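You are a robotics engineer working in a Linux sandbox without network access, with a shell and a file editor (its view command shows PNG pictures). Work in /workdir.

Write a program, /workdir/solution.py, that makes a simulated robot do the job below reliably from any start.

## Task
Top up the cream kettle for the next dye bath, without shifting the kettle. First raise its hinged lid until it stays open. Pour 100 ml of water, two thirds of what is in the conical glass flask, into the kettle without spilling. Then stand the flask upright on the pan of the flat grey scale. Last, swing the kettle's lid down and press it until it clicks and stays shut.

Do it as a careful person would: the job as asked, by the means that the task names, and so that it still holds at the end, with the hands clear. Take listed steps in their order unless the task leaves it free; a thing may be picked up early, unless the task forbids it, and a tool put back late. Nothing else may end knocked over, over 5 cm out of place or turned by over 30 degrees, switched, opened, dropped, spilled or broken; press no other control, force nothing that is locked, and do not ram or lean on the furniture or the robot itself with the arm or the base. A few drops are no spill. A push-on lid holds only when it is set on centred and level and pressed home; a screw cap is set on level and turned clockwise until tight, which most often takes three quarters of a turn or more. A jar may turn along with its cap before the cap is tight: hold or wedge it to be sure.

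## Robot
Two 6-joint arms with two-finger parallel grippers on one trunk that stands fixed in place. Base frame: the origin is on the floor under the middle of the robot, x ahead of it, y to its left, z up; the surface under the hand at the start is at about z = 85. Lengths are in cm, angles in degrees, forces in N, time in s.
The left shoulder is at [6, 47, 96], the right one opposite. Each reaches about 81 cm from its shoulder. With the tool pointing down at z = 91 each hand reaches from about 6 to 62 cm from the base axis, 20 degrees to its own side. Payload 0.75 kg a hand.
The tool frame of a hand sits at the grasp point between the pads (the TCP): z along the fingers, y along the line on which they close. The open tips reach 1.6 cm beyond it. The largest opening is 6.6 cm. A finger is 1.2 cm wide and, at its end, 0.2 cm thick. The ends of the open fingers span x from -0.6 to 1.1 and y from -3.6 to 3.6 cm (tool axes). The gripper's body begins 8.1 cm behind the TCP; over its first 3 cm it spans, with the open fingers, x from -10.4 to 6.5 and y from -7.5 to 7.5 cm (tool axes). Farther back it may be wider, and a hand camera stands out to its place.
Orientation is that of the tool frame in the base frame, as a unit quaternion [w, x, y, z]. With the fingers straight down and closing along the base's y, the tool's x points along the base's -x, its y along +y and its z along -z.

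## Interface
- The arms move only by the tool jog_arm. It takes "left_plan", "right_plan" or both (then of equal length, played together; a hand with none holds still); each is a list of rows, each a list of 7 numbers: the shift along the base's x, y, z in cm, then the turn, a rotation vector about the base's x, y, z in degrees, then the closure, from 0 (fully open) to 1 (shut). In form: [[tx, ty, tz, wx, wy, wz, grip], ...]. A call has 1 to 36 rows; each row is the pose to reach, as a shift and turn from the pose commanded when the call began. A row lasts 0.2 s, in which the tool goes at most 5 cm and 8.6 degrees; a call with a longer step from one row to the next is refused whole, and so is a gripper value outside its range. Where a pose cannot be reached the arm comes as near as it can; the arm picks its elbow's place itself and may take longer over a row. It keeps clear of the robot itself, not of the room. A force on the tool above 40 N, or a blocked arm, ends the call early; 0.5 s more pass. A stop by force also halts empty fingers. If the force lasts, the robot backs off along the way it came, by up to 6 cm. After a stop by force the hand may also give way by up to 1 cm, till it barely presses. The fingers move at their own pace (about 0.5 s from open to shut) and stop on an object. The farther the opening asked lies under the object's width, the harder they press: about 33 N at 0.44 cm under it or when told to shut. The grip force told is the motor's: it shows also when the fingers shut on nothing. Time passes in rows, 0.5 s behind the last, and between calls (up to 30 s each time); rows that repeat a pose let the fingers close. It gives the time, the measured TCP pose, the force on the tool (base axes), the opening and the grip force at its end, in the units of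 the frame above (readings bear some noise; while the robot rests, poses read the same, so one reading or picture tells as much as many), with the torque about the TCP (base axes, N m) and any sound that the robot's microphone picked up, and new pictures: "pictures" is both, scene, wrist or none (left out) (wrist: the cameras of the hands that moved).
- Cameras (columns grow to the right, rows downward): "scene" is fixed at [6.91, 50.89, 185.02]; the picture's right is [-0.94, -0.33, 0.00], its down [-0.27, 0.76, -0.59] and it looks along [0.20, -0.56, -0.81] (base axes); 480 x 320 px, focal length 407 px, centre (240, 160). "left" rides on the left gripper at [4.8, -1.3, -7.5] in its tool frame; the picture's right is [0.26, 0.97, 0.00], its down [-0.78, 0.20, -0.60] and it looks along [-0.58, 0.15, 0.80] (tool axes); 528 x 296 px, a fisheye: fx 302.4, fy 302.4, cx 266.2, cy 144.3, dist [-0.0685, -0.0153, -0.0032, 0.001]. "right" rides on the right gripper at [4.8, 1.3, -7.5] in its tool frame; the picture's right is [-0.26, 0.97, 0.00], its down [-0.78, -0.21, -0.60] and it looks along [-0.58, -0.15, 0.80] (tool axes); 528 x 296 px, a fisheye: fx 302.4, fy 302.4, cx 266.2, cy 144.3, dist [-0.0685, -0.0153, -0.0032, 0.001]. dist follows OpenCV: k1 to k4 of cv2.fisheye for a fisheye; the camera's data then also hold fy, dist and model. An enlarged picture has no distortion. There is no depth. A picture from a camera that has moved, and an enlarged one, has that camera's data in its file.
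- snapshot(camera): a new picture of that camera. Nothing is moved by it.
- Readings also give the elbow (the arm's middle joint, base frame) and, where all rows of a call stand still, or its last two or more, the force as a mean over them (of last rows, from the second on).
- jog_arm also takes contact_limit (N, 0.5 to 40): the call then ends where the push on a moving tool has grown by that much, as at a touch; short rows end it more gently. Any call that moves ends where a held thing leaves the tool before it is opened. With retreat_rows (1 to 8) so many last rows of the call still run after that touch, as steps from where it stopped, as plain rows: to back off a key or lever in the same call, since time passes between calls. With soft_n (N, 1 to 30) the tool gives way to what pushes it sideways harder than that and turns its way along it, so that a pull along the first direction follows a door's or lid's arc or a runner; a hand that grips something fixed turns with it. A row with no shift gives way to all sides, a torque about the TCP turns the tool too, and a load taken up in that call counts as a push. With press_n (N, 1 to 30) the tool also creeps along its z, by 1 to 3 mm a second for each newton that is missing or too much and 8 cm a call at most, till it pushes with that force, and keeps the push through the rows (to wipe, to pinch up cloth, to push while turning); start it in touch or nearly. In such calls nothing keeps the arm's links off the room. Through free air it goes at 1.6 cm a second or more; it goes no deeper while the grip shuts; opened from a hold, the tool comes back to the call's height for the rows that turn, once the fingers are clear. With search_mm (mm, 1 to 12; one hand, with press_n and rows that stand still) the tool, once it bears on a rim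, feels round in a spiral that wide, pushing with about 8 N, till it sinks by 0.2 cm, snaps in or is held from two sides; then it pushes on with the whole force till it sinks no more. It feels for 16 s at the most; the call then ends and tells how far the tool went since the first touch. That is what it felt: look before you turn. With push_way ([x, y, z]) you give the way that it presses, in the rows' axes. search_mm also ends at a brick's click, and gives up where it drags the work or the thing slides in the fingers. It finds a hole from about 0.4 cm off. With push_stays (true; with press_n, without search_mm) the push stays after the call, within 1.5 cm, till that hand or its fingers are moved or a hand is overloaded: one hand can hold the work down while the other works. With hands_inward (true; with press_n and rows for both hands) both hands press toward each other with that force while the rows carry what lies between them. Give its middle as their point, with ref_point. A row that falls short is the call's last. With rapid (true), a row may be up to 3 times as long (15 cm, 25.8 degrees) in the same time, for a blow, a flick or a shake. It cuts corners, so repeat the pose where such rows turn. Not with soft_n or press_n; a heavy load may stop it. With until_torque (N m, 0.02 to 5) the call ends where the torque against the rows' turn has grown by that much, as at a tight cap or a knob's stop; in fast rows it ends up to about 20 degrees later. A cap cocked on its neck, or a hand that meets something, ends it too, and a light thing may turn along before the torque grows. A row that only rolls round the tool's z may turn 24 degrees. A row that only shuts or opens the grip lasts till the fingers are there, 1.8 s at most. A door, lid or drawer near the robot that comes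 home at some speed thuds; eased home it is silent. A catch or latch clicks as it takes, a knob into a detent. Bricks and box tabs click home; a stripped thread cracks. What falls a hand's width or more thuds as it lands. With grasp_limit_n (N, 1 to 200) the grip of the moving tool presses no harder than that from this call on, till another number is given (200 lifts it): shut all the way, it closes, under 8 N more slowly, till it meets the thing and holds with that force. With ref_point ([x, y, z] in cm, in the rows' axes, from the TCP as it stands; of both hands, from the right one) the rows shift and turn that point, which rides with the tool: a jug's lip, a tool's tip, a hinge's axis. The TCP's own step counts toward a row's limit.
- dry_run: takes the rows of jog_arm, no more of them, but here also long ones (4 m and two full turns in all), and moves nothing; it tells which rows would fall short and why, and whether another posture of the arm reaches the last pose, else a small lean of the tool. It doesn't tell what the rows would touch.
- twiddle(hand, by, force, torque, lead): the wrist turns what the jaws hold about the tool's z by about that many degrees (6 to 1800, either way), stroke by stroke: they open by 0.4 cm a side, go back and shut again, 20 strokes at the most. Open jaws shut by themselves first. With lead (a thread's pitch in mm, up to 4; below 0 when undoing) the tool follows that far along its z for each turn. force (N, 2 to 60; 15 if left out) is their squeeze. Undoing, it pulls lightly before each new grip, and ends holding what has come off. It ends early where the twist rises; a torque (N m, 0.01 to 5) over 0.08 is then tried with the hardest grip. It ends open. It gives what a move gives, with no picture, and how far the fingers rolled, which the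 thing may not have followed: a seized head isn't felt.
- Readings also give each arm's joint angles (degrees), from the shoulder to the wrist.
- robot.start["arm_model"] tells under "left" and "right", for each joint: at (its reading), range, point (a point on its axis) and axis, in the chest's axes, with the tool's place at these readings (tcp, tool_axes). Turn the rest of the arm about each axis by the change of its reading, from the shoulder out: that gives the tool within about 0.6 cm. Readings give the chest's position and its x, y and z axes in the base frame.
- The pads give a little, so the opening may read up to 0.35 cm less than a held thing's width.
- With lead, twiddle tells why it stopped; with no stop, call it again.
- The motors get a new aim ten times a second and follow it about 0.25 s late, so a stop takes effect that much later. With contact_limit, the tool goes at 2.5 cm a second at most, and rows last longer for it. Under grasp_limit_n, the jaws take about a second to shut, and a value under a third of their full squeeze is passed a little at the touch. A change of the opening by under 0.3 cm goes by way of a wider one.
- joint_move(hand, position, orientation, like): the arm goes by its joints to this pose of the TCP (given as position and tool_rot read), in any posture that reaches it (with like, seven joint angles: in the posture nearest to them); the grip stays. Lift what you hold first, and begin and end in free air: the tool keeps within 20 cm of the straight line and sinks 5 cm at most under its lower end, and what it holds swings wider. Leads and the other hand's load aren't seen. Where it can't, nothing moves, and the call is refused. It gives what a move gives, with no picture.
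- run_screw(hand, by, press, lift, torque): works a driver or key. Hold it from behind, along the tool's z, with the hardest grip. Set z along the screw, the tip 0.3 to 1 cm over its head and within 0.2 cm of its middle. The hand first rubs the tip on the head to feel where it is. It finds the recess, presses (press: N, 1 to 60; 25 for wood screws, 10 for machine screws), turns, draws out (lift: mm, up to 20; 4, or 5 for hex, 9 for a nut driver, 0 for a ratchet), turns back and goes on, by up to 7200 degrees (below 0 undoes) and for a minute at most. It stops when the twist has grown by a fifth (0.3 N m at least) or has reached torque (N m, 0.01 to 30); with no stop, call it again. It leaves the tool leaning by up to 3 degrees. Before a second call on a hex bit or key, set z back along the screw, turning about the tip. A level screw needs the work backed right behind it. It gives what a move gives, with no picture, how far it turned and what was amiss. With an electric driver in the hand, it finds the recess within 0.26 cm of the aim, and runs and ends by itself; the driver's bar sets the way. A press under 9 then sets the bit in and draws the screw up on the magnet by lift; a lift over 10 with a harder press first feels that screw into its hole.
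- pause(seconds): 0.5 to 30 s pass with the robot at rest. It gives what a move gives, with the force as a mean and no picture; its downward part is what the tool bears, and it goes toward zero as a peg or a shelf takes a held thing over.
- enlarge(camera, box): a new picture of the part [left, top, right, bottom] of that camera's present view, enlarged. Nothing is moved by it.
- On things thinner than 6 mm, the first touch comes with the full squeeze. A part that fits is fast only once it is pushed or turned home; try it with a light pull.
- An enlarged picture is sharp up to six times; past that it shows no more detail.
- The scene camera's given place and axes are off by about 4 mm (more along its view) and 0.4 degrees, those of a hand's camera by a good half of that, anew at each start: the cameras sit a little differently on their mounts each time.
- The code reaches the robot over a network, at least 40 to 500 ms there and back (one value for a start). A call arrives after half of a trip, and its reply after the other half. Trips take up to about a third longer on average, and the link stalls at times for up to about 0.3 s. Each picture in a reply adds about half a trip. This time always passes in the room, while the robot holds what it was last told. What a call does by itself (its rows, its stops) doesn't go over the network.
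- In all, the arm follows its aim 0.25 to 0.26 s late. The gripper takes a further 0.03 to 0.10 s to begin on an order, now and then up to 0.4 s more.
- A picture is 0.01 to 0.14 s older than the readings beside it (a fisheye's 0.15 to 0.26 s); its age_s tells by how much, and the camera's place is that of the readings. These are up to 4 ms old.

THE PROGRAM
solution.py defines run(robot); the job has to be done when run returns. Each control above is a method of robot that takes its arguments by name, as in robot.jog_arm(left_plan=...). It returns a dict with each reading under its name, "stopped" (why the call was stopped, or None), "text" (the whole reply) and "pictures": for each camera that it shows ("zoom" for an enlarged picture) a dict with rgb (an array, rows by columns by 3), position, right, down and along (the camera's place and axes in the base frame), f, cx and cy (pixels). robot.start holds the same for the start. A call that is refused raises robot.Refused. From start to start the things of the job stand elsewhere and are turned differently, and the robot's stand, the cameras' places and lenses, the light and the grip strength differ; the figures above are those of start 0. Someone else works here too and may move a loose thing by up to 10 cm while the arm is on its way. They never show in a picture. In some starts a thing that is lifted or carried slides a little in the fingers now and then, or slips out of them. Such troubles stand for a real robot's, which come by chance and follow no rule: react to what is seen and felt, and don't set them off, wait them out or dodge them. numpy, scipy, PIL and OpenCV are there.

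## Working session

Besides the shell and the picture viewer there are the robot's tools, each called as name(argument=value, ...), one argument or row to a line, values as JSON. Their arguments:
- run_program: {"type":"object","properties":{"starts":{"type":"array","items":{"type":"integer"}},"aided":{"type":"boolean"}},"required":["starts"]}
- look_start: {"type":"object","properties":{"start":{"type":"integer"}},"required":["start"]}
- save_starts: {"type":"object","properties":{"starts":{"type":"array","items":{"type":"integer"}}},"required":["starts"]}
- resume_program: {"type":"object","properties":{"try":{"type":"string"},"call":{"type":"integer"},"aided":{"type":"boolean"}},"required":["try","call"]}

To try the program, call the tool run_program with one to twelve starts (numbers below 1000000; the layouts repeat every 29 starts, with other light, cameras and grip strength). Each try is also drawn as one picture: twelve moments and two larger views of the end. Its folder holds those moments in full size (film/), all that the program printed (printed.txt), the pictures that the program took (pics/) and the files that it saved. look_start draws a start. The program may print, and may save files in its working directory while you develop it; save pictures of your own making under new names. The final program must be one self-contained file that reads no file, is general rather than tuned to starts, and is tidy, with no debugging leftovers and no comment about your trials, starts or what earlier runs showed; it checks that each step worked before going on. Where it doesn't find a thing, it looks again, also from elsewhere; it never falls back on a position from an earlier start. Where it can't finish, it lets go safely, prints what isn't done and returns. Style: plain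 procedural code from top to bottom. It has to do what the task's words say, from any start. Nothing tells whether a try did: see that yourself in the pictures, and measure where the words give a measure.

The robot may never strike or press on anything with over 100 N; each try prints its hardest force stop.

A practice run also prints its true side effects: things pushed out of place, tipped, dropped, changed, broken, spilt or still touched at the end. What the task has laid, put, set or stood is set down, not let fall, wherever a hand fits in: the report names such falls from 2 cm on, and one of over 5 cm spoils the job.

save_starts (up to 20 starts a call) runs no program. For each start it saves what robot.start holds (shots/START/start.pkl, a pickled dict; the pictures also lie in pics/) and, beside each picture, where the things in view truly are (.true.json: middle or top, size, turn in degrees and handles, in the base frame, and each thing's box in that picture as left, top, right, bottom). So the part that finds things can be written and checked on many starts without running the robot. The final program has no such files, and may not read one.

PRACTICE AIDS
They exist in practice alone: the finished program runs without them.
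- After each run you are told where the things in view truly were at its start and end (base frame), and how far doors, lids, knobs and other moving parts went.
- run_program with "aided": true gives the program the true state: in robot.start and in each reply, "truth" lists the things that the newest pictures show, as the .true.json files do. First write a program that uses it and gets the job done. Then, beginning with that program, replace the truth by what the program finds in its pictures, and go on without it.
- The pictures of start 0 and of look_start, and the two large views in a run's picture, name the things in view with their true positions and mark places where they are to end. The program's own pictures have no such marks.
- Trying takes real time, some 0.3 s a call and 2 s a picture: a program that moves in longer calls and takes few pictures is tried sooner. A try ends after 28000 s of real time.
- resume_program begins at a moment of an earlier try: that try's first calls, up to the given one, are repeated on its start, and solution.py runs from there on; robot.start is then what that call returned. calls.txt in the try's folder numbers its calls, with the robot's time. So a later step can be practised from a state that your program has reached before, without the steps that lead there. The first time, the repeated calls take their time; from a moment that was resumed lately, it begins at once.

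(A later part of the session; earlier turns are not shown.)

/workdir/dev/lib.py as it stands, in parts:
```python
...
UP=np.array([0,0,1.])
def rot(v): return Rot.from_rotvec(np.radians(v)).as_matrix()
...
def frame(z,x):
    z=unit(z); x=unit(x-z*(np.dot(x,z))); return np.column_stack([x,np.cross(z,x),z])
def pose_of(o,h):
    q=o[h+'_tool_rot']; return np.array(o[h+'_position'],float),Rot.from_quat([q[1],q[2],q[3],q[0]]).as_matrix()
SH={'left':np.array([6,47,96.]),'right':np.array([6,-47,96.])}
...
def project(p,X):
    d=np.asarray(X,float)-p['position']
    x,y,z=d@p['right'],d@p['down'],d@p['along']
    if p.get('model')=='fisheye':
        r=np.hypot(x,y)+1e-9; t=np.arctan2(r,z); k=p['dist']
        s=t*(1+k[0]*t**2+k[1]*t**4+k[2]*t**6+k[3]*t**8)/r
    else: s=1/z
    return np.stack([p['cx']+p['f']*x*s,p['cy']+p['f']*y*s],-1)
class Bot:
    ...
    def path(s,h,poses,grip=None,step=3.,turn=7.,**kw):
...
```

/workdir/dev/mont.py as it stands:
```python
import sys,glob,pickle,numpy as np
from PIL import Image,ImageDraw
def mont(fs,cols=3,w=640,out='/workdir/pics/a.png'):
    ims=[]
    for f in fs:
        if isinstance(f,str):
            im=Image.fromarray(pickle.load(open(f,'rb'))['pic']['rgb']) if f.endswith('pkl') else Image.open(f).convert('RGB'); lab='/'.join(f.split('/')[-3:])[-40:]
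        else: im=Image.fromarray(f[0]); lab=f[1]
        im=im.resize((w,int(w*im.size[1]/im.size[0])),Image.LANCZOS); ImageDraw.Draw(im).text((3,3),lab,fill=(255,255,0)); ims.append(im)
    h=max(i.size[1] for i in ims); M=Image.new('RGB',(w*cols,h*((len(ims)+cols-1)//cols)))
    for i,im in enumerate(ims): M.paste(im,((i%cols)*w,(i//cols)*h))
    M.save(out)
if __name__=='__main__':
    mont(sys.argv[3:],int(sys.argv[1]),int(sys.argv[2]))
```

run_program(
  starts=[0,2,9,13,15,16],
  aided=true,
)

```text
start 0: the program ran to its end; ended at 17 s after 16 calls; force stops 0; side effects: none; picture: runs/007_start0/film.png
truly, at the start (base frame, cm): kettle lid middle [38.3, 14.6, 104.9], turned to -0.0 degrees (shut 0.0, open 82.0); conical flask middle [32.4, -34.5, 92.2], turned 39.0 degrees; kettle middle [35.8, 15.9, 94.8], turned 154.0 degrees; yarn scale pan top [45.8, -10.0, 86.8], turned -90.0 degrees; wad of wool waste middle [29.5, -45.5, 85.7], turned 10.0 degrees; wad of wool waste middle [35.0, -48.5, 85.7], turned -40.0 degrees; wad of wool waste middle [41.0, -46.5, 85.7], turned -90.0 degrees; kettle switch middle [37.9, 25.6, 87.2], turned to -0.0 degrees (shut 0.0, open 14.0); empty paper tube middle [50.0, -59.0, 86.4], turned 90.0 degrees; lint roller middle [60.2, -29.9, 87.6], turned 0.0 degrees; yarn scale tare button middle [35.4, -15.5, 86.9], slid to -0.0 (shut 0.0, open 0.2); threaded madder yarn cop middle [70.0, -54.0, 101.8], turned -90.0 degrees
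truly, at the end (base frame, cm): kettle lid middle [38.3, 14.6, 104.9], turned to -0.0 degrees (shut 0.0, open 82.0); conical flask middle [32.4, -34.5, 92.2], turned 39.0 degrees; kettle middle [35.8, 15.9, 94.8], turned 154.0 degrees; yarn scale pan top [45.8, -10.0, 86.8], turned -90.0 degrees; kettle switch middle [37.9, 25.6, 87.2], turned to -0.0 degrees (shut 0.0, open 14.0); wad of wool waste middle [29.5, -45.5, 85.7], turned 10.0 degrees; wad of wool waste middle [35.0, -48.5, 85.7], turned -40.0 degrees; wad of wool waste middle [41.0, -46.5, 85.7], turned -90.0 degrees; navy yarn ball middle [60.6, 27.6, 87.3], turned -173.0 degrees; empty paper tube middle [50.0, -59.0, 86.4], turned 90.0 degrees; lint roller middle [60.2, -29.9, 87.6], turned 0.0 degrees; silver marl yarn cop middle [73.7, 28.2, 91.9], turned 83.0 degrees; yarn scale middle [44.0, -10.0, 85.9], turned -90.0 degrees; yarn scale tare button middle [35.4, -15.5, 86.9], slid to -0.0 (shut 0.0, open 0.2); denim heather yarn cop middle [70.5, 23.5, 87.5], turned -70.0 degrees; threaded madder yarn cop middle [70.0, -54.0, 101.8], turned -90.0 degrees
truly, parts that move: kettle lid turns from 0 (shut) to 82 (open) degrees: -0 at the start, -0 to -0 on the way, -0 at the end; kettle switch turns from 0 (shut) to 14 (open) degrees: -0 at the start, -0 to -0 on the way, -0 at the end; yarn scale tare button slides from 0 (shut) to 2 (open) mm: -0 at the start, -0 to -0 on the way, -0 at the end
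[5.0]  left p[ 31.97  20.97 117.  ] z[ 0.646 -0.647 -0.405] q[ -45.  -22.  111.    0.   25. -166.] F[8.1, -4.5, 6.6] T[0.24, 0.31, 0.0] w6.6 g0.1 stop=None ["left joints allow a turn about the tool's z of: [340.0, -10.0]"]
[9.1]  left p[ 30.07  16.13 111.91] z[ 0.942 -0.159 -0.295] q[ -79.   -1.  108. -102.  -66.  -87.] F[-0.6, 11.6, -4.3] T[-0.08, 0.24, -0.25] w6.6 g0.1 stop=None ["left joints allow a turn about the tool's z of: [260.0, -80.0]"]
[13.1]  left p[ 31.44  21.52 110.03] z[ 0.701 -0.696 -0.157] q[ -45.  -22.  134.   -1.  -13. -164.] F[6.8, -6.4, -4.5] T[-0.24, -0.28, -0.01] w6.6 g0.1 stop=None ["left joints allow a turn about the tool's z of: [340.0, -10.0]"]
[16.6]  left p[ 37.16  21.27 113.59] z[ 0.156 -0.893 -0.421] q[-16.  -1. 100. -66.  63. -78.] F[-11.0, 0.7, -5.0] T[0.14, -0.17, 0.28] w6.6 g0.1 stop=None ["left joints allow a turn about the tool's z of: [250.0, -90.0]"]

start 2: the program ran to its end; ended at 16 s after 16 calls; force stops 0; side effects: none; picture: runs/007_start2/film.png
truly, at the start (base frame, cm): kettle lid middle [47.5, 14.4, 104.9], turned to -0.0 degrees (shut 0.0, open 82.0); conical flask middle [36.8, -32.0, 92.2], turned 67.0 degrees; kettle middle [48.6, 11.8, 94.8], turned -65.0 degrees; yarn scale pan top [50.8, -15.0, 86.8], turned -90.0 degrees; wad of wool waste middle [34.5, -50.5, 85.7], turned 10.0 degrees; wad of wool waste middle [40.0, -53.5, 85.7], turned -40.0 degrees; wad of wool waste middle [46.0, -51.5, 85.7], turned -90.0 degrees; yarn scale tare button middle [40.4, -20.5, 86.9], slid to -0.0 (shut 0.0, open 0.2); empty paper tube middle [55.0, -64.0, 86.4], turned 90.0 degrees; lint roller middle [65.2, -34.9, 87.6], turned 0.0 degrees
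truly, at the end (base frame, cm): kettle lid middle [47.5, 14.4, 104.9], turned to -0.0 degrees (shut 0.0, open 82.0); conical flask middle [36.8, -32.0, 92.2], turned 67.0 degrees; kettle middle [48.6, 11.8, 94.8], turned -65.0 degrees; yarn scale pan top [50.8, -15.0, 86.8], turned -90.0 degrees; kettle switch middle [40.9, 5.6, 87.2], turned to -0.0 degrees (shut 0.0, open 14.0); wad of wool waste middle [34.5, -50.5, 85.7], turned 10.0 degrees; wad of wool waste middle [40.0, -53.5, 85.7], turned -40.0 degrees; navy yarn ball middle [65.6, 22.6, 87.3], turned -173.0 degrees; wad of wool waste middle [46.0, -51.5, 85.7], turned -90.0 degrees; silver marl yarn cop middle [78.7, 23.2, 91.9], turned 83.0 degrees; denim heather yarn cop middle [75.5, 18.5, 87.5], turned -70.0 degrees; yarn scale tare button middle [40.4, -20.5, 86.9], slid to -0.0 (shut 0.0, open 0.2); shaggy cream yarn cop middle [78.6, 30.2, 90.1], turned 66.0 degrees; empty paper tube middle [55.0, -64.0, 86.4], turned 90.0 degrees; lint roller middle [65.2, -34.9, 87.6], turned 0.0 degrees; yarn scale middle [49.0, -15.0, 85.9], turned -90.0 degrees
truly, parts that move: kettle lid turns from 0 (shut) to 82 (open) degrees: -0 at the start, -0 to -0 on the way, -0 at the end; yarn scale tare button slides from 0 (shut) to 2 (open) mm: -0 at the start, -0 to -0 on the way, -0 at the end; kettle switch turns from 0 (shut) to 14 (open) degrees: -0 at the start, -0 to -0 on the way, -0 at the end
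[4.6]  left p[ 40.42  19.88 116.89] z[ 0.719 -0.563 -0.408] q[ -38.   -8.  101.    1.   22. -166.] F[0.2, -0.4, 7.8] T[0.34, 0.29, 0.01] w6.6 g0.0 stop=None ["left joints allow a turn about the tool's z of: [340.0, -10.0]"]
[8.5]  left p[ 39.16  14.87 111.84] z[ 0.955 -0.052 -0.294] q[ -66.   10.   96. -101.  -60.  -84.] F[-4.2, 13.6, -4.2] T[-0.08, 0.06, -0.26] w6.6 g0.1 stop=None ["left joints allow a turn about the tool's z of: [260.0, -90.0]"]
[12.4]  left p[ 39.82  20.47 110.19] z[ 0.779 -0.607 -0.153] q[ -38.   -7.  123.   -1.  -17. -164.] F[11.4, -8.4, 0.4] T[0.1, 0.09, -0.02] w6.6 g0.2 stop=None ["left joints allow a turn about the tool's z of: [340.0, -10.0]"]
[15.8]  left p[ 45.52  20.84 113.44] z[ 0.26  -0.869 -0.421] q[-14.  11.  87. -66.  58. -81.] F[-12.4, 1.5, -6.0] T[0.16, -0.08, 0.09] w6.6 g0.1 stop=None ["left joints allow a turn about the tool's z of: [250.0, -90.0]"]

start 9: the program ran to its end; ended at 18 s after 16 calls; force stops 0; side effects: none; picture: runs/007_start9/film.png
truly, at the start (base frame, cm): kettle lid middle [44.6, 10.2, 104.9], turned to -0.0 degrees (shut 0.0, open 82.0); conical flask middle [35.7, -34.7, 92.2], turned 112.0 degrees; kettle middle [47.4, 10.4, 94.8], turned 6.0 degrees; yarn scale pan top [50.8, -15.0, 86.8], turned -90.0 degrees; wad of wool waste middle [34.5, -50.5, 85.7], turned 10.0 degrees; wad of wool waste middle [40.0, -53.5, 85.7], turned -40.0 degrees; wad of wool waste middle [46.0, -51.5, 85.7], turned -90.0 degrees; yarn scale tare button middle [40.4, -20.5, 86.9], slid to -0.0 (shut 0.0, open 0.2); empty paper tube middle [55.0, -64.0, 86.4], turned 90.0 degrees; lint roller middle [65.2, -34.9, 87.6], turned 0.0 degrees
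truly, at the end (base frame, cm): kettle lid middle [44.6, 10.2, 104.9], turned to -0.0 degrees (shut 0.0, open 82.0); conical flask middle [35.7, -34.7, 92.2], turned 112.0 degrees; kettle middle [47.4, 10.4, 94.8], turned 6.0 degrees; yarn scale pan top [50.8, -15.0, 86.8], turned -90.0 degrees; wad of wool waste middle [34.5, -50.5, 85.7], turned 10.0 degrees; wad of wool waste middle [40.0, -53.5, 85.7], turned -40.0 degrees; kettle switch middle [50.8, 1.0, 87.2], turned to -0.0 degrees (shut 0.0, open 14.0); wad of wool waste middle [46.0, -51.5, 85.7], turned -90.0 degrees; navy yarn ball middle [65.6, 22.6, 87.3], turned -173.0 degrees; yarn scale tare button middle [40.4, -20.5, 86.9], slid to -0.0 (shut 0.0, open 0.2); empty paper tube middle [55.0, -64.0, 86.4], turned 90.0 degrees; denim heather yarn cop middle [75.5, 18.5, 87.5], turned -70.0 degrees; lint roller middle [65.2, -34.9, 87.6], turned 0.0 degrees; yarn scale middle [49.0, -15.0, 85.9], turned -90.0 degrees; shaggy cream yarn cop middle [78.6, 30.2, 90.1], turned 66.0 degrees
truly, parts that move: kettle lid turns from 0 (shut) to 82 (open) degrees: -0 at the start, -0 to -0 on the way, -0 at the end; yarn scale tare button slides from 0 (shut) to 2 (open) mm: -0 at the start, -0 to -0 on the way, -0 at the end; kettle switch turns from 0 (shut) to 14 (open) degrees: -0 at the start, -0 to -0 on the way, -0 at the end
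[5.4]  left p[ 38.12  16.29 116.82] z[ 0.662 -0.627 -0.41 ] q[ -44.   -7.  100.    1.   22. -166.] F[2.4, 0.5, 5.9] T[0.17, 0.28, 0.0] w6.6 g0.1 stop=None ["left joints allow a turn about the tool's z of: [340.0, -10.0]"]
[9.7]  left p[ 36.24  11.44 111.95] z[ 0.948 -0.139 -0.287] q[ -71.   11.   95. -100.  -60.  -84.] F[-2.9, 13.6, -2.8] T[-0.07, 0.19, -0.24] w6.6 g0.1 stop=None ["left joints allow a turn about the tool's z of: [260.0, -90.0]"]
[13.9]  left p[ 37.58  16.82 110.22] z[ 0.714 -0.684 -0.151] q[ -44.   -6.  122.    0.  -18. -165.] F[8.2, -9.7, -1.8] T[-0.15, -0.07, 0.02] w6.6 g0.0 stop=None ["left joints allow a turn about the tool's z of: [340.0, -10.0]"]
[17.6]  left p[ 43.26  16.8  113.65] z[ 0.18  -0.889 -0.421] q[-20.  12.  86. -66.  58. -82.] F[-14.8, 4.2, -6.0] T[0.08, -0.17, 0.25] w6.6 g0.1 stop=None ["left joints allow a turn about the tool's z of: [250.0, -90.0]"]

start 13: the program ran to its end; ended at 20 s after 16 calls; force stops 0; side effects: none; picture: runs/007_start13/film.png
truly, at the start (base frame, cm): kettle lid middle [37.5, 16.1, 104.9], turned to -0.0 degrees (shut 0.0, open 82.0); conical flask middle [33.1, -39.3, 92.2], turned -171.0 degrees; kettle middle [35.4, 14.2, 94.8], turned -136.0 degrees; yarn scale pan top [45.8, -15.0, 86.8], turned -90.0 degrees; wad of wool waste middle [29.5, -50.5, 85.7], turned 10.0 degrees; wad of wool waste middle [35.0, -53.5, 85.7], turned -40.0 degrees; wad of wool waste middle [41.0, -51.5, 85.7], turned -90.0 degrees; empty paper tube middle [50.0, -64.0, 86.4], turned 90.0 degrees; yarn scale tare button middle [35.4, -20.5, 86.9], slid to -0.0 (shut 0.0, open 0.2); lint roller middle [60.2, -34.9, 87.6], turned 0.0 degrees; kettle switch middle [27.0, 19.5, 87.2],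 turned to -0.0 degrees (shut 0.0, open 14.0); rust yarn cop middle [53.5, 72.5, 87.6], turned 83.0 degrees; threaded madder yarn cop middle [70.0, -59.0, 101.8], turned -90.0 degrees
truly, at the end (base frame, cm): kettle lid middle [37.5, 16.1, 104.9], turned to -0.0 degrees (shut 0.0, open 82.0); conical flask middle [33.1, -39.3, 92.2], turned -171.0 degrees; kettle middle [35.4, 14.2, 94.8], turned -136.0 degrees; yarn scale pan top [45.8, -15.0, 86.8], turned -90.0 degrees; kettle switch middle [27.0, 19.5, 87.2], turned to -0.0 degrees (shut 0.0, open 14.0); wad of wool waste middle [29.5, -50.5, 85.7], turned 10.0 degrees; wad of wool waste middle [35.0, -53.5, 85.7], turned -40.0 degrees; wad of wool waste middle [41.0, -51.5, 85.7], turned -90.0 degrees; empty paper tube middle [50.0, -64.0, 86.4], turned 90.0 degrees; yarn scale tare button middle [35.4, -20.5, 86.9], slid to -0.0 (shut 0.0, open 0.2); lint roller middle [60.2, -34.9, 87.6], turned 0.0 degrees; silver marl yarn cop middle [73.7, 23.2, 91.9], turned 83.0 degrees; denim heather yarn cop middle [70.5, 18.5, 87.5], turned -70.0 degrees; threaded madder yarn cop middle [70.0, -59.0, 101.8], turned -90.0 degrees; shaggy cream yarn cop middle [73.6, 30.2, 90.1], turned 66.0 degrees
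truly, parts that move: kettle lid turns from 0 (shut) to 82 (open) degrees: -0 at the start, -0 to -0 on the way, -0 at the end; yarn scale tare button slides from 0 (shut) to 2 (open) mm: -0 at the start, -0 to -0 on the way, -0 at the end; kettle switch turns from 0 (shut) to 14 (open) degrees: -0 at the start, -0 to -0 on the way, -0 at the end
[6.5]  left p[ 31.    22.24 116.93] z[ 0.649 -0.643 -0.407] q[ -45.  -25.  113.   -0.   26. -165.] F[5.8, -8.3, 6.8] T[0.27, 0.25, 0.01] w6.59 g0.0 stop=None ["left joints allow a turn about the tool's z of: [340.0, -10.0]"]
[11.0]  left p[ 29.17  17.49 111.97] z[ 0.944 -0.152 -0.292] q[ -81.   -4.  110. -102.  -68.  -87.] F[0.0, 12.5, -5.1] T[-0.12, 0.14, -0.33] w6.59 g0.0 stop=None ["left joints allow a turn about the tool's z of: [260.0, -80.0]"]
[15.6]  left p[ 30.58  22.92 110.27] z[ 0.707 -0.69  -0.151] q[ -44.  -26.  136.   -1.  -11. -164.] F[10.5, -10.7, 1.7] T[-0.26, -0.26, 0.04] w6.59 g0.0 stop=None ["left joints allow a turn about the tool's z of: [340.0, -10.0]"]
[19.7]  left p[ 36.25  22.77 113.74] z[ 0.166 -0.891 -0.424] q[-14.  -4. 102. -66.  65. -78.] F[-12.7, 0.4, -7.0] T[0.17, -0.21, 0.34] w6.59 g0.0 stop=None ["left joints allow a turn about the tool's z of: [250.0, -90.0]"]

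start 15: the program ran to its end; ended at 19 s after 16 calls; force stops 0; side effects: none; picture: runs/007_start15/film.png
truly, at the start (base frame, cm): kettle lid middle [42.4, 11.0, 104.9], turned to -0.0 degrees (shut 0.0, open 82.0); conical flask middle [38.0, -37.8, 92.2], turned 177.0 degrees; kettle middle [40.9, 13.3, 94.8], turned 123.0 degrees; yarn scale pan top [50.8, -15.0, 86.8], turned -90.0 degrees; wad of wool waste middle [34.5, -50.5, 85.7], turned 10.0 degrees; wad of wool waste middle [40.0, -53.5, 85.7], turned -40.0 degrees; wad of wool waste middle [46.0, -51.5, 85.7], turned -90.0 degrees; yarn scale tare button middle [40.4, -20.5, 86.9], slid to -0.0 (shut 0.0, open 0.2); empty paper tube middle [55.0, -64.0, 86.4], turned 90.0 degrees; kettle switch middle [47.6, 20.6, 87.2], turned to -0.0 degrees (shut 0.0, open 14.0); lint roller middle [65.2, -34.9, 87.6], turned 0.0 degrees
truly, at the end (base frame, cm): kettle lid middle [42.4, 11.0, 104.9], turned to -0.0 degrees (shut 0.0, open 82.0); conical flask middle [38.0, -37.8, 92.2], turned 177.0 degrees; kettle middle [40.9, 13.3, 94.8], turned 123.0 degrees; yarn scale pan top [50.8, -15.0, 86.8], turned -90.0 degrees; kettle switch middle [47.6, 20.6, 87.2], turned to -0.0 degrees (shut 0.0, open 14.0); wad of wool waste middle [34.5, -50.5, 85.7], turned 10.0 degrees; wad of wool waste middle [40.0, -53.5, 85.7], turned -40.0 degrees; wad of wool waste middle [46.0, -51.5, 85.7], turned -90.0 degrees; yarn scale tare button middle [40.4, -20.5, 86.9], slid to -0.0 (shut 0.0, open 0.2); empty paper tube middle [55.0, -64.0, 86.4], turned 90.0 degrees; lint roller middle [65.2, -34.9, 87.6], turned 0.0 degrees; denim heather yarn cop middle [75.5, 18.5, 87.5], turned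 -70.0 degrees; yarn scale middle [49.0, -15.0, 85.9], turned -90.0 degrees
truly, parts that move: kettle lid turns from 0 (shut) to 82 (open) degrees: -0 at the start, -0 to -0 on the way, -0 at the end; yarn scale tare button slides from 0 (shut) to 2 (open) mm: -0 at the start, -0 to -0 on the way, -0 at the end; kettle switch turns from 0 (shut) to 14 (open) degrees: -0 at the start, -0 to -0 on the way, -0 at the end
[5.7]  left p[ 36.02  17.11 116.75] z[ 0.646 -0.642 -0.412] q[ -45.  -11.  103.    0.   22. -166.] F[6.0, -5.1, 2.5] T[0.34, 0.25, 0.02] w6.6 g0.1 stop=None ["left joints allow a turn about the tool's z of: [340.0, -10.0]"]
[10.1]  left p[ 34.19  12.32 111.99] z[ 0.945 -0.151 -0.291] q[ -74.    8.   99. -101.  -61.  -85.] F[-1.6, 12.4, -4.4] T[-0.1, 0.01, -0.41] w6.6 g0.0 stop=None ["left joints allow a turn about the tool's z of: [260.0, -90.0]"]
[14.4]  left p[ 35.49  17.83 110.28] z[ 0.702 -0.696 -0.151] q[ -45.  -10.  125.    1.  -17. -166.] F[6.8, -10.1, 0.2] T[-0.32, -0.29, 0.01] w6.6 g0.1 stop=None ["left joints allow a turn about the tool's z of: [340.0, -10.0]"]
[18.3]  left p[ 41.22  17.62 113.44] z[ 0.16  -0.892 -0.423] q[-20.   8.  90. -66.  59. -81.] F[-10.4, 1.8, -4.8] T[0.14, -0.2, 0.36] w6.6 g0.1 stop=None ["left joints allow a turn about the tool's z of: [250.0, -90.0]"]

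start 16: the program ran to its end; ended at 15 s after 16 calls; force stops 0; side effects: none; picture: runs/007_start16/film.png
truly, at the start (base frame, cm): kettle lid middle [36.5, 12.1, 104.9], turned to -0.0 degrees (shut 0.0, open 82.0); conical flask middle [36.5, -35.3, 92.2], turned -171.0 degrees; kettle middle [37.6, 9.5, 94.8], turned -65.0 degrees; yarn scale pan top [45.8, -15.0, 86.8], turned -90.0 degrees; wad of wool waste middle [29.5, -50.5, 85.7], turned 10.0 degrees; wad of wool waste middle [35.0, -53.5, 85.7], turned -40.0 degrees; wad of wool waste middle [41.0, -51.5, 85.7], turned -90.0 degrees; empty paper tube middle [50.0, -64.0, 86.4], turned 90.0 degrees; yarn scale tare button middle [35.4, -20.5, 86.9], slid to -0.0 (shut 0.0, open 0.2); lint roller middle [60.2, -34.9, 87.6], turned 0.0 degrees; threaded madder yarn cop middle [70.0, -59.0, 101.8], turned -90.0 degrees; rust yarn cop middle [53.5, 72.5, 87.6], turned 83.0 degrees
truly, at the end (base frame, cm): kettle lid middle [36.5, 12.1, 104.9], turned to -0.0 degrees (shut 0.0, open 82.0); conical flask middle [36.5, -35.3, 92.2], turned -171.0 degrees; kettle middle [37.6, 9.5, 94.8], turned -65.0 degrees; yarn scale pan top [45.8, -15.0, 86.8], turned -90.0 degrees; wad of wool waste middle [29.5, -50.5, 85.7], turned 10.0 degrees; wad of wool waste middle [35.0, -53.5, 85.7], turned -40.0 degrees; kettle switch middle [29.9, 3.3, 87.2], turned to -0.0 degrees (shut 0.0, open 14.0); wad of wool waste middle [41.0, -51.5, 85.7], turned -90.0 degrees; navy yarn ball middle [60.6, 22.6, 87.3], turned -173.0 degrees; empty paper tube middle [50.0, -64.0, 86.4], turned 90.0 degrees; yarn scale tare button middle [35.4, -20.5, 86.9], slid to -0.0 (shut 0.0, open 0.2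); lint roller middle [60.2, -34.9, 87.6], turned 0.0 degrees; silver marl yarn cop middle [73.7, 23.2, 91.9], turned 83.0 degrees; threaded madder yarn cop middle [70.0, -59.0, 101.8], turned -90.0 degrees; denim heather yarn cop middle [70.5, 18.5, 87.5], turned -70.0 degrees; yarn scale middle [44.0, -15.0, 85.9], turned -90.0 degrees
truly, parts that move: kettle lid turns from 0 (shut) to 82 (open) degrees: -0 at the start, -0 to -0 on the way, -0 at the end; yarn scale tare button slides from 0 (shut) to 2 (open) mm: -0 at the start, -0 to -0 on the way, -0 at the end; kettle switch turns from 0 (shut) to 14 (open) degrees: -0 at the start, -0 to -0 on the way, -0 at the end
[4.2]  left p[ 30.54  18.77 116.8 ] z[ 0.601 -0.685 -0.412] q[ -49.  -21.  110.    1.   25. -166.] F[7.7, -4.5, 2.9] T[0.19, 0.22, -0.01] w6.6 g0.0 stop=None ["left joints allow a turn about the tool's z of: [340.0, -10.0]"]
[7.8]  left p[ 28.33  14.17 111.9 ] z[ 0.929 -0.227 -0.294] q[ -82.   -0.  107. -101.  -65.  -86.] F[1.1, 11.8, -4.4] T[-0.11, 0.24, -0.32] w6.6 g0.0 stop=None ["left joints allow a turn about the tool's z of: [260.0, -80.0]"]
[11.4]  left p[ 30.12  19.39 110.17] z[ 0.65  -0.744 -0.151] q[ -49.  -21.  133.   -0.  -14. -165.] F[7.3, -10.6, 2.0] T[0.23, 0.29, 0.04] w6.6 g0.0 stop=None ["left joints allow a turn about the tool's z of: [340.0, -10.0]"]
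[14.5]  left p[ 35.69  18.83 113.64] z[ 0.095 -0.902 -0.422] q[-20.   0.  99. -66.  63. -78.] F[-11.6, 1.2, -5.5] T[0.13, -0.21, 0.31] w6.6 g0.0 stop=None ["left joints allow a turn about the tool's z of: [250.0, -90.0]"]
```

```bash
cd /workdir; python3 dev/mont.py 4 480 runs/007_start{0,2,9,13}/k00[6-9]*.pkl runs/007_start{0,2,9,13}/k004*.pkl
```

```text
(no output)
```

View /workdir/pics/a.png

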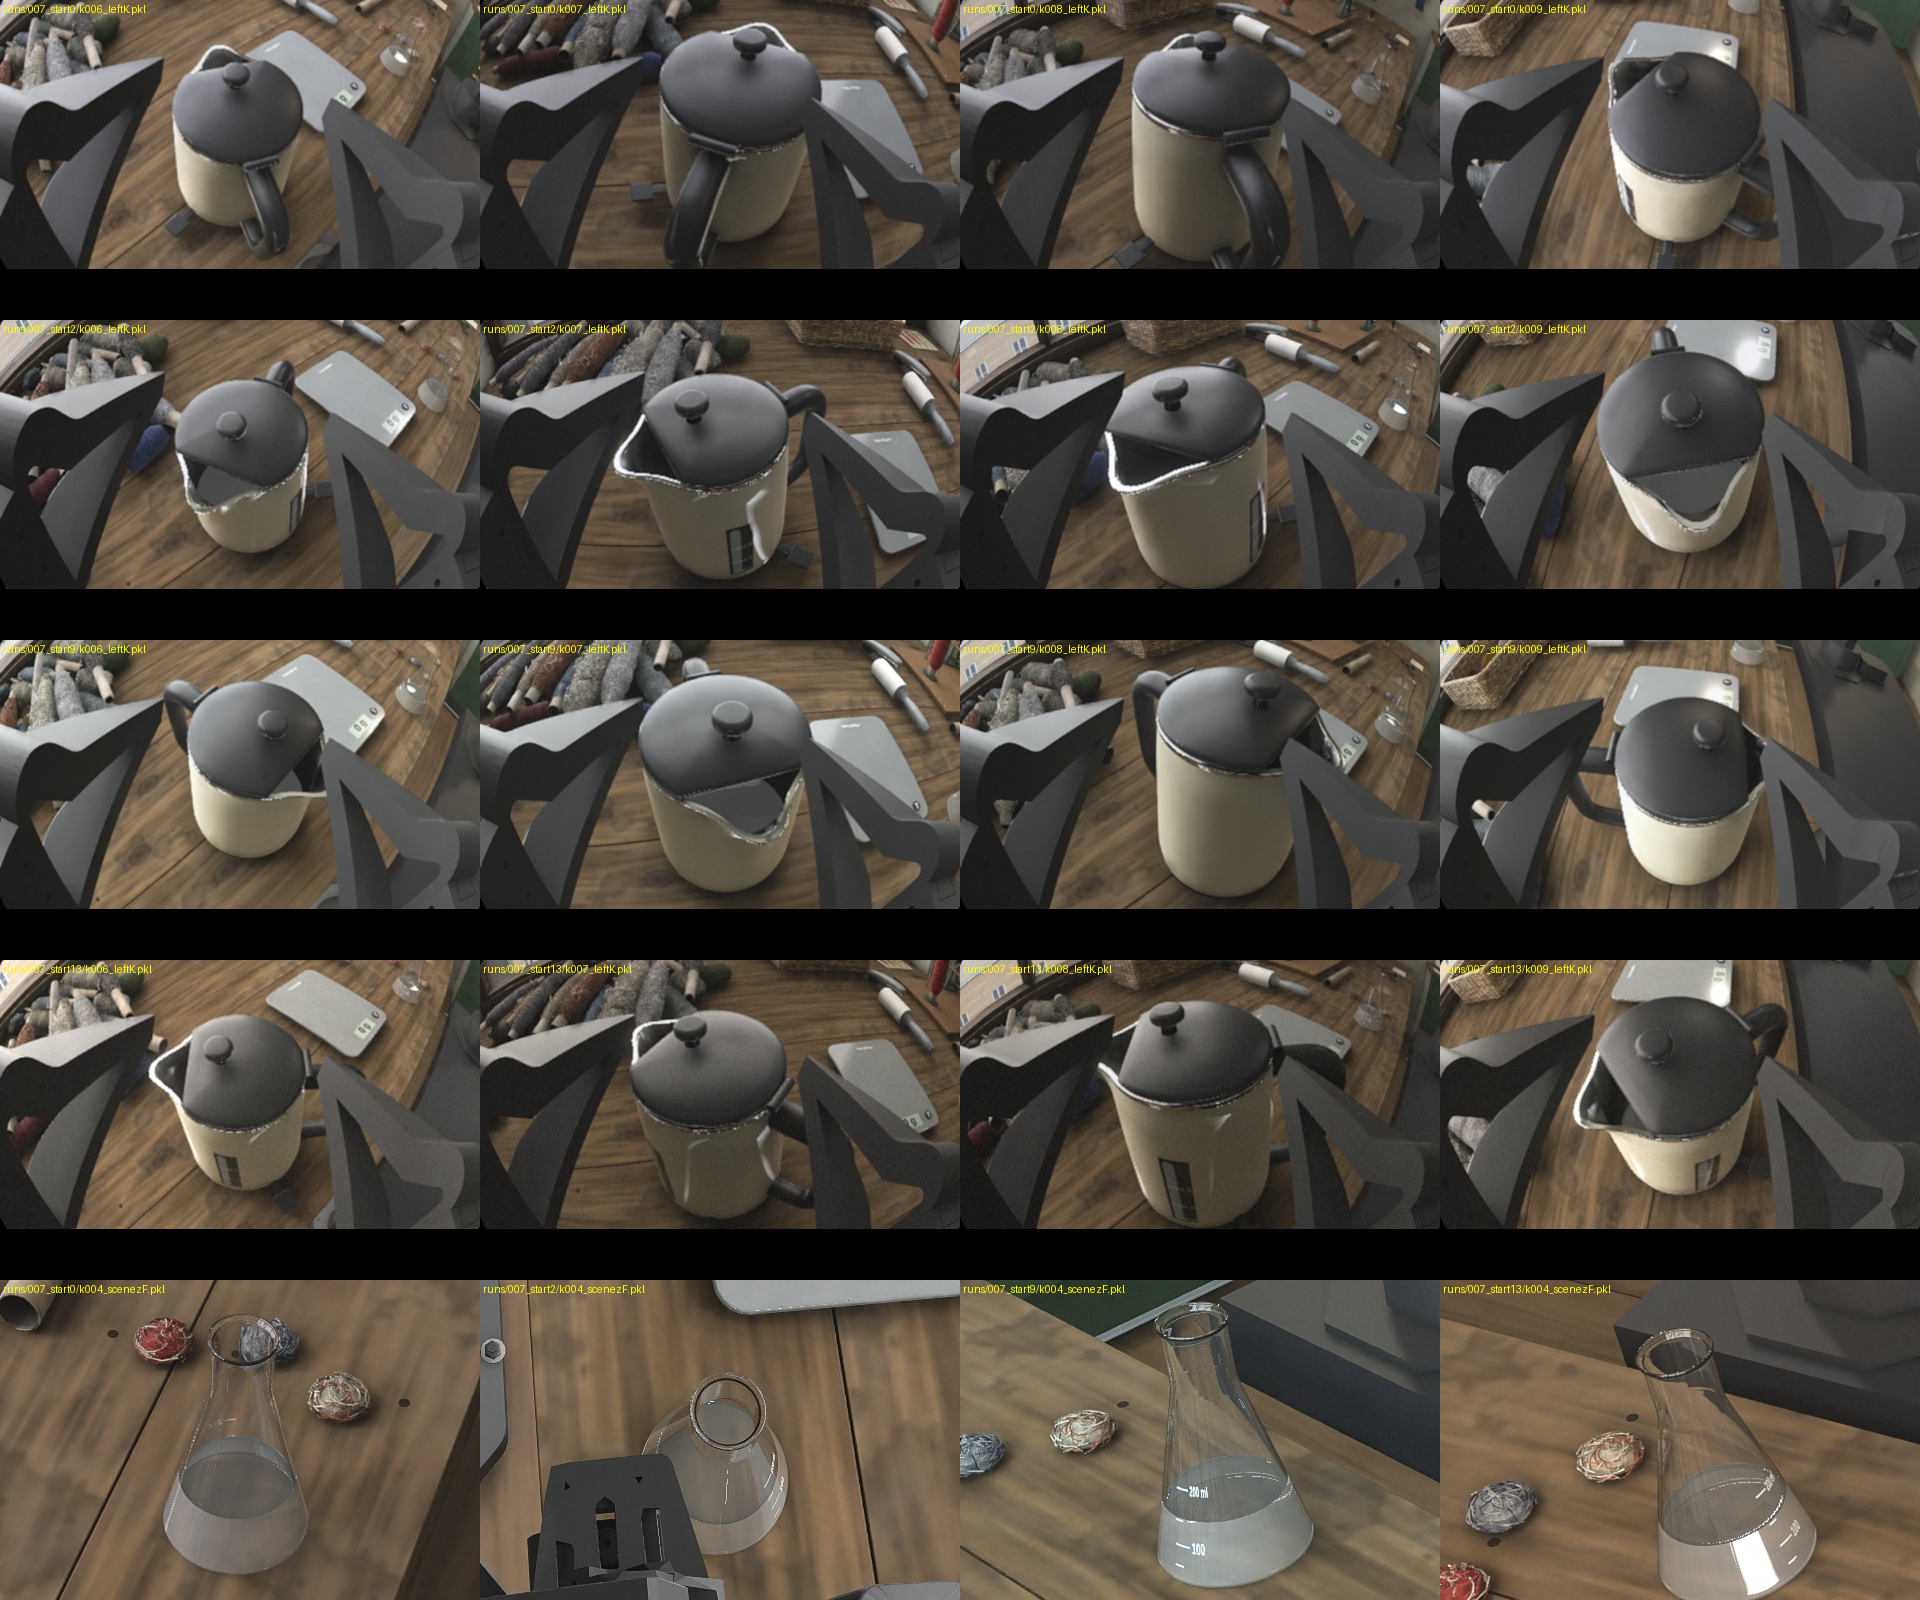

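```bash
cd /workdir; cat > dev/vis.py <<'E'
import sys; sys.path.insert(0,'/workdir/dev')
from lib import *
from scipy.ndimage import map_coordinates, gaussian_filter
from scipy.optimize import least_squares
TABLE=85.
def rings(profile,n=72,x0=0.):
    a=np.linspace(0,2*np.pi,n,endpoint=False)
    return np.concatenate([np.column_stack([x0+r*np.cos(a),r*np.sin(a),np.full(n,z)]) for r,z in profile])
def resample(P,gap,closed=False,metric=None):
    if closed: P=np.vstack([P,P[:1]]); metric=None if metric is None else np.vstack([metric,metric[:1]])
    s=np.r_[0,np.cumsum(np.linalg.norm(np.diff(P if metric is None else metric,axis=0),axis=1))]
    t=np.arange(gap/2,s[-1],gap)
    at=lambda t: np.column_stack([np.interp(t,s,P[:,k]) for k in range(3)])
    return at(t),at(t+0.02)-at(t-0.02)
def outline(P,eye,gap):
    c=P.mean(0); B=frame(c-eye,np.array([0.3,0.9,0.1])); d=(P-eye)@B
    uv=d[:,:2]/d[:,2:]*np.linalg.norm(c-eye)
    i=cv2.convexHull(uv.astype(np.float32),returnPoints=False)[:,0]
    return resample(P[i],gap,True,uv[i])
def profiles(pic,uv,nrm,reach,blur=0.7):
    """edge strength along each normal"""
    if 'lab' not in pic:
        g=pic['rgb'].astype(np.float32)
        l=np.log(g+12); y=np.log(g.mean(2)+12)
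        pic['lab']=np.dstack([y,1.2*(l[...,0]-l[...,2]),1.2*(l[...,1]-(l[...,0]+l[...,2])/2)])
        pic['lab']=cv2.GaussianBlur(pic['lab'],(0,0),blur)
    s=np.arange(-reach-1,reach+1.01,0.5); tan=np.column_stack([-nrm[:,1],nrm[:,0]])
    v=0
    for k in (-2,-1,0,1,2):
        q=(uv[:,None]+nrm[:,None]*s[None,:,None]+tan[:,None]*k).astype(np.float32)
        v=v+cv2.remap(pic['lab'],q[...,0]-0.5,q[...,1]-0.5,cv2.INTER_LINEAR,borderMode=cv2.BORDER_REPLICATE)/5
    return s[2:-2],v[:,4:]-v[:,:-4]
def normals(pic,X,T):
    uv=project(pic,X); t=project(pic,X+T)-uv; t/=np.linalg.norm(t,axis=1)[:,None]+1e-12
    return uv,np.column_stack([t[:,1],-t[:,0]])
def inview(pic,uv,m=3):
    H,W=pic['rgb'].shape[:2]; return (uv[:,0]>m)&(uv[:,0]<W-m)&(uv[:,1]>m)&(uv[:,1]<H-m)
def match(pic,uv,nrm,reach):
    s,d=profiles(pic,uv,nrm,reach); m=np.linalg.norm(d,axis=2)
    peak=np.zeros_like(m,bool); peak[:,1:-1]=(m[:,1:-1]>m[:,:-2])&(m[:,1:-1]>=m[:,2:])
    sc=np.where(peak,m/(m+0.12),0)*np.exp(-0.5*(s/(0.7*reach))**2)
    i=np.clip(sc.argmax(1),1,len(s)-2); r=np.arange(len(i))
    a,b,c=m[r,i-1],m[r,i],m[r,i+1]
    off=s[i]+0.5*np.clip(0.5*(a-c)/(a-2*b+c-1e-9),-1,1)
    return off,np.where(peak[r,i],b/(b+0.12),0)
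def moved(p,d,about=None):
    q=dict(p); M=rot(d[3:]); c=p['position'] if about is None else about
    q['position']=c+M@(p['position']-c)+d[:3]
    for k in('right','down','along'): q[k]=M@p[k]
    return q
def draw(pic,X,s=2,col=(255,0,0),im=None):
    if im is None: im=cv2.resize(pic['rgb'],None,fx=s,fy=s,interpolation=cv2.INTER_CUBIC)
    for u,v in project(pic,X)*s:
        if abs(u)<5000 and abs(v)<5000: cv2.circle(im,(int(u),int(v)),1,col,-1)
    return im
E
cat > dev/kfit.py <<'E'
from vis import *
import glob
from mont import mont
K=dict(rb=7.5,zb=1.3,rm=7.7,zm=2.6,r2=6.9,rt=5.6,zt=19.2,rl=5.45,zl=19.9,d1=0.55,d2=0.95,cut=3.6,rk=1.15,zk0=21.8,zk1=22.6,rs=8.1,zs=19.6,ws=22.,hx=12.6,hz1=17.6,hz2=15.5,hz3=6,hz4=4.5,hr=1.15)
def parts(K):
    g=type('K',(),K)
    body=rings([(g.rb,g.zb),(g.rm,g.zm),(g.r2,10),(g.rt,g.zt)])
    lid=rings([(g.rl,g.zl-0.2),(g.rl,g.zl),(g.rl*0.85,g.zl+g.d1*0.7),(g.rl*0.6,g.zl+(g.d1+g.d2)/2),(g.rl*0.3,g.zl+g.d2)]); lid[:,0]=np.maximum(lid[:,0],-g.cut)
    knob=rings([(g.rk-0.2,g.zk0),(g.rk,g.zk0+0.2),(g.rk,g.zk1-0.25),(g.rk-0.25,g.zk1)],36,-1.65)
    a=np.linspace(-55,55,45); r=g.rt+(g.rs-g.rt)*np.exp(-(a/g.ws)**2)
    spout=np.column_stack([-r*np.cos(np.radians(a)),r*np.sin(np.radians(a)),np.full(45,g.zs)])
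    hp=np.array([[6.2,0,g.hz1],[g.hx-2.2,0,g.hz1-0.3],[g.hx-0.5,0,g.hz2+0.8],[g.hx,0,g.hz2-1],[g.hx,0,g.hz3],[g.hx-1.5,0,g.hz4],[8,0,g.hz4]])
    return g,body,lid,knob,spout,hp
def edges(K,eye):
    g,body,lid,knob,spout,hp=parts(K); out=[]
    X,T=outline(body,eye,0.6); m=X[:,2]<g.zt-0.3; out.append((X[m],T[m]))
    X,T=resample(rings([(g.rt,g.zt)]),0.4,True); m=((eye-X)[:,:2]*X[:,:2]).sum(1)>0; m&=X[:,0]>-3.2; out.append((X[m],T[m]))
    X,T=outline(lid,eye,0.4); m=(((eye-X)[:,:2]*X[:,:2]).sum(1)<0)|(X[:,0]<-g.cut+0.05); out.append((X[m],T[m]))
    out.append(outline(knob,eye,0.2))
    out.append(resample(spout,0.4))
    C,T=resample(hp,0.7); n=np.cross(T,C-eye); n/=np.linalg.norm(n,axis=1)[:,None]
    out.append((np.r_[C+g.hr*n,C-g.hr*n],np.r_[T,T]))
    return np.concatenate([o[0] for o in out]),np.concatenate([o[1] for o in out]),np.concatenate([np.full(len(o[0]),i) for i,o in enumerate(out)])
def visible(K,X,eye):
    g,body,lid,knob,spout,hp=parts(K)
    d=eye-X; d/=np.linalg.norm(d,axis=1)[:,None]; P=X[:,None]+d[:,None]*np.arange(0.6,24,0.4)[None,:,None]
    r=np.hypot(P[...,0],P[...,1]); z=P[...,2]
    hit=(r<np.interp(z,[g.zm,g.zt,g.zl,g.zl+g.d2],[g.rm,g.rt,g.rl,1])-0.25)&(z<g.zl+g.d2-0.2)
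    hit|=(np.hypot(P[...,0]+1.65,P[...,1])<g.rk-0.15)&(z<g.zk1-0.1)&(z>g.zk0+0.1)
    C,_=resample(hp,0.7); w=C[None]-X[:,None]; t=(w*d[:,None]).sum(2)
    return ~hit.any(1)&~((np.linalg.norm(w-t[...,None]*d[:,None],axis=2)<g.hr-0.15)&(t>0)).any(1)
def local(pic,lid):
    c=np.array(lid['centre']); R=frame(UP,np.array(lid['pivot'])-c); o=np.array([c[0],c[1],TABLE])
    q=dict(pic); q['position']=(pic['position']-o)@R
    for k in('right','down','along'): q[k]=pic[k]@R
    return q,R,o
def coarse(pic,X,T,span,rolls):
    best=(-1,)
    profiles(pic,np.zeros((1,2)),np.ones((1,2)),1)
    gx=cv2.Sobel(pic['lab'],-1,1,0)/4; gy=cv2.Sobel(pic['lab'],-1,0,1)/4; H,W=gx.shape[:2]
    E=[]
    for a in np.radians(np.arange(0,180,15)):
        m=np.linalg.norm(gx*np.cos(a)+gy*np.sin(a),axis=2); o=np.linalg.norm(-gx*np.sin(a)+gy*np.cos(a),axis=2)
        m=np.maximum(m-o,0); E.append(cv2.GaussianBlur(m/(m+0.12),(0,0),1.3))
    E=np.pad(np.array(E),((0,0),(span+1,span+1),(span+1,span+1)))
    for roll in rolls:
        p=moved(pic,np.r_[0,0,0,pic['along']*roll]); uv,n=normals(p,X,T); m=inview(p,uv,0)
        k=np.round(np.degrees(np.arctan2(n[:,1],n[:,0]))/15).astype(int)%12
        S=sum(E[kk,int(v)+1:int(v)+2*span+2,int(u)+1:int(u)+2*span+2] for (u,v),kk in zip(uv[m],k[m]))
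        j,i=np.unravel_index(S.argmax(),S.shape)
        if S.max()>best[0]: best=(S.max(),p,i-span,j-span)
    _,p,du,dv=best
    return moved(p,np.r_[0,0,0,np.degrees((-p['down']*du+p['right']*dv)/p['f'])])
def refine(K,pic,sig,reaches):
    d=np.zeros(6); c=np.array([0,0,20.])
    for reach in reaches:
        p=moved(pic,d); X,T,lab=edges(K,p['position']); uv,n=normals(p,X,T); m=visible(K,X,p['position'])&inview(p,uv); X,uv,n,lab=X[m],uv[m],n[m],lab[m]
        off,w=match(p,uv,n,reach); tgt=(uv*n).sum(1)+off
        f=lambda d: np.r_[w*((project(moved(pic,d),X)*n).sum(1)-tgt),d/sig]
        d=least_squares(f,d,loss='cauchy',f_scale=max(0.7,reach/5)).x
    return moved(pic,d),X,n,tgt,w,lab
def load(pat):
    out=[]
    for f in sorted(glob.glob(pat)):
        d=pickle.load(open(f,'rb')); d0=pickle.load(open(f.rsplit('/',1)[0]+'/k001_scene.pkl','rb'))
        lid=[t for t in d0['truth'] if t['name']=='kettle lid'][0]
        out.append((f,d,*local(d['pic'],lid)))
    return out
if __name__=='__main__':
    ims=[]
    for f,d,pic,R,o in load('/workdir/runs/007_start*/k002*.pkl')+load('/workdir/runs/007_start*/k003*.pkl'):
        X,T,_=edges(K,pic['position']); m=visible(K,X,pic['position']); p=coarse(pic,X[m],T[m],45,[0])
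        ims.append((draw(p,X[m]),f[-25:]))
    mont([ims[i] for i in (0,1,3,5,7,11)],2,960)
E
cd dev; python3 kfit.py
```

```text
(no output)
```

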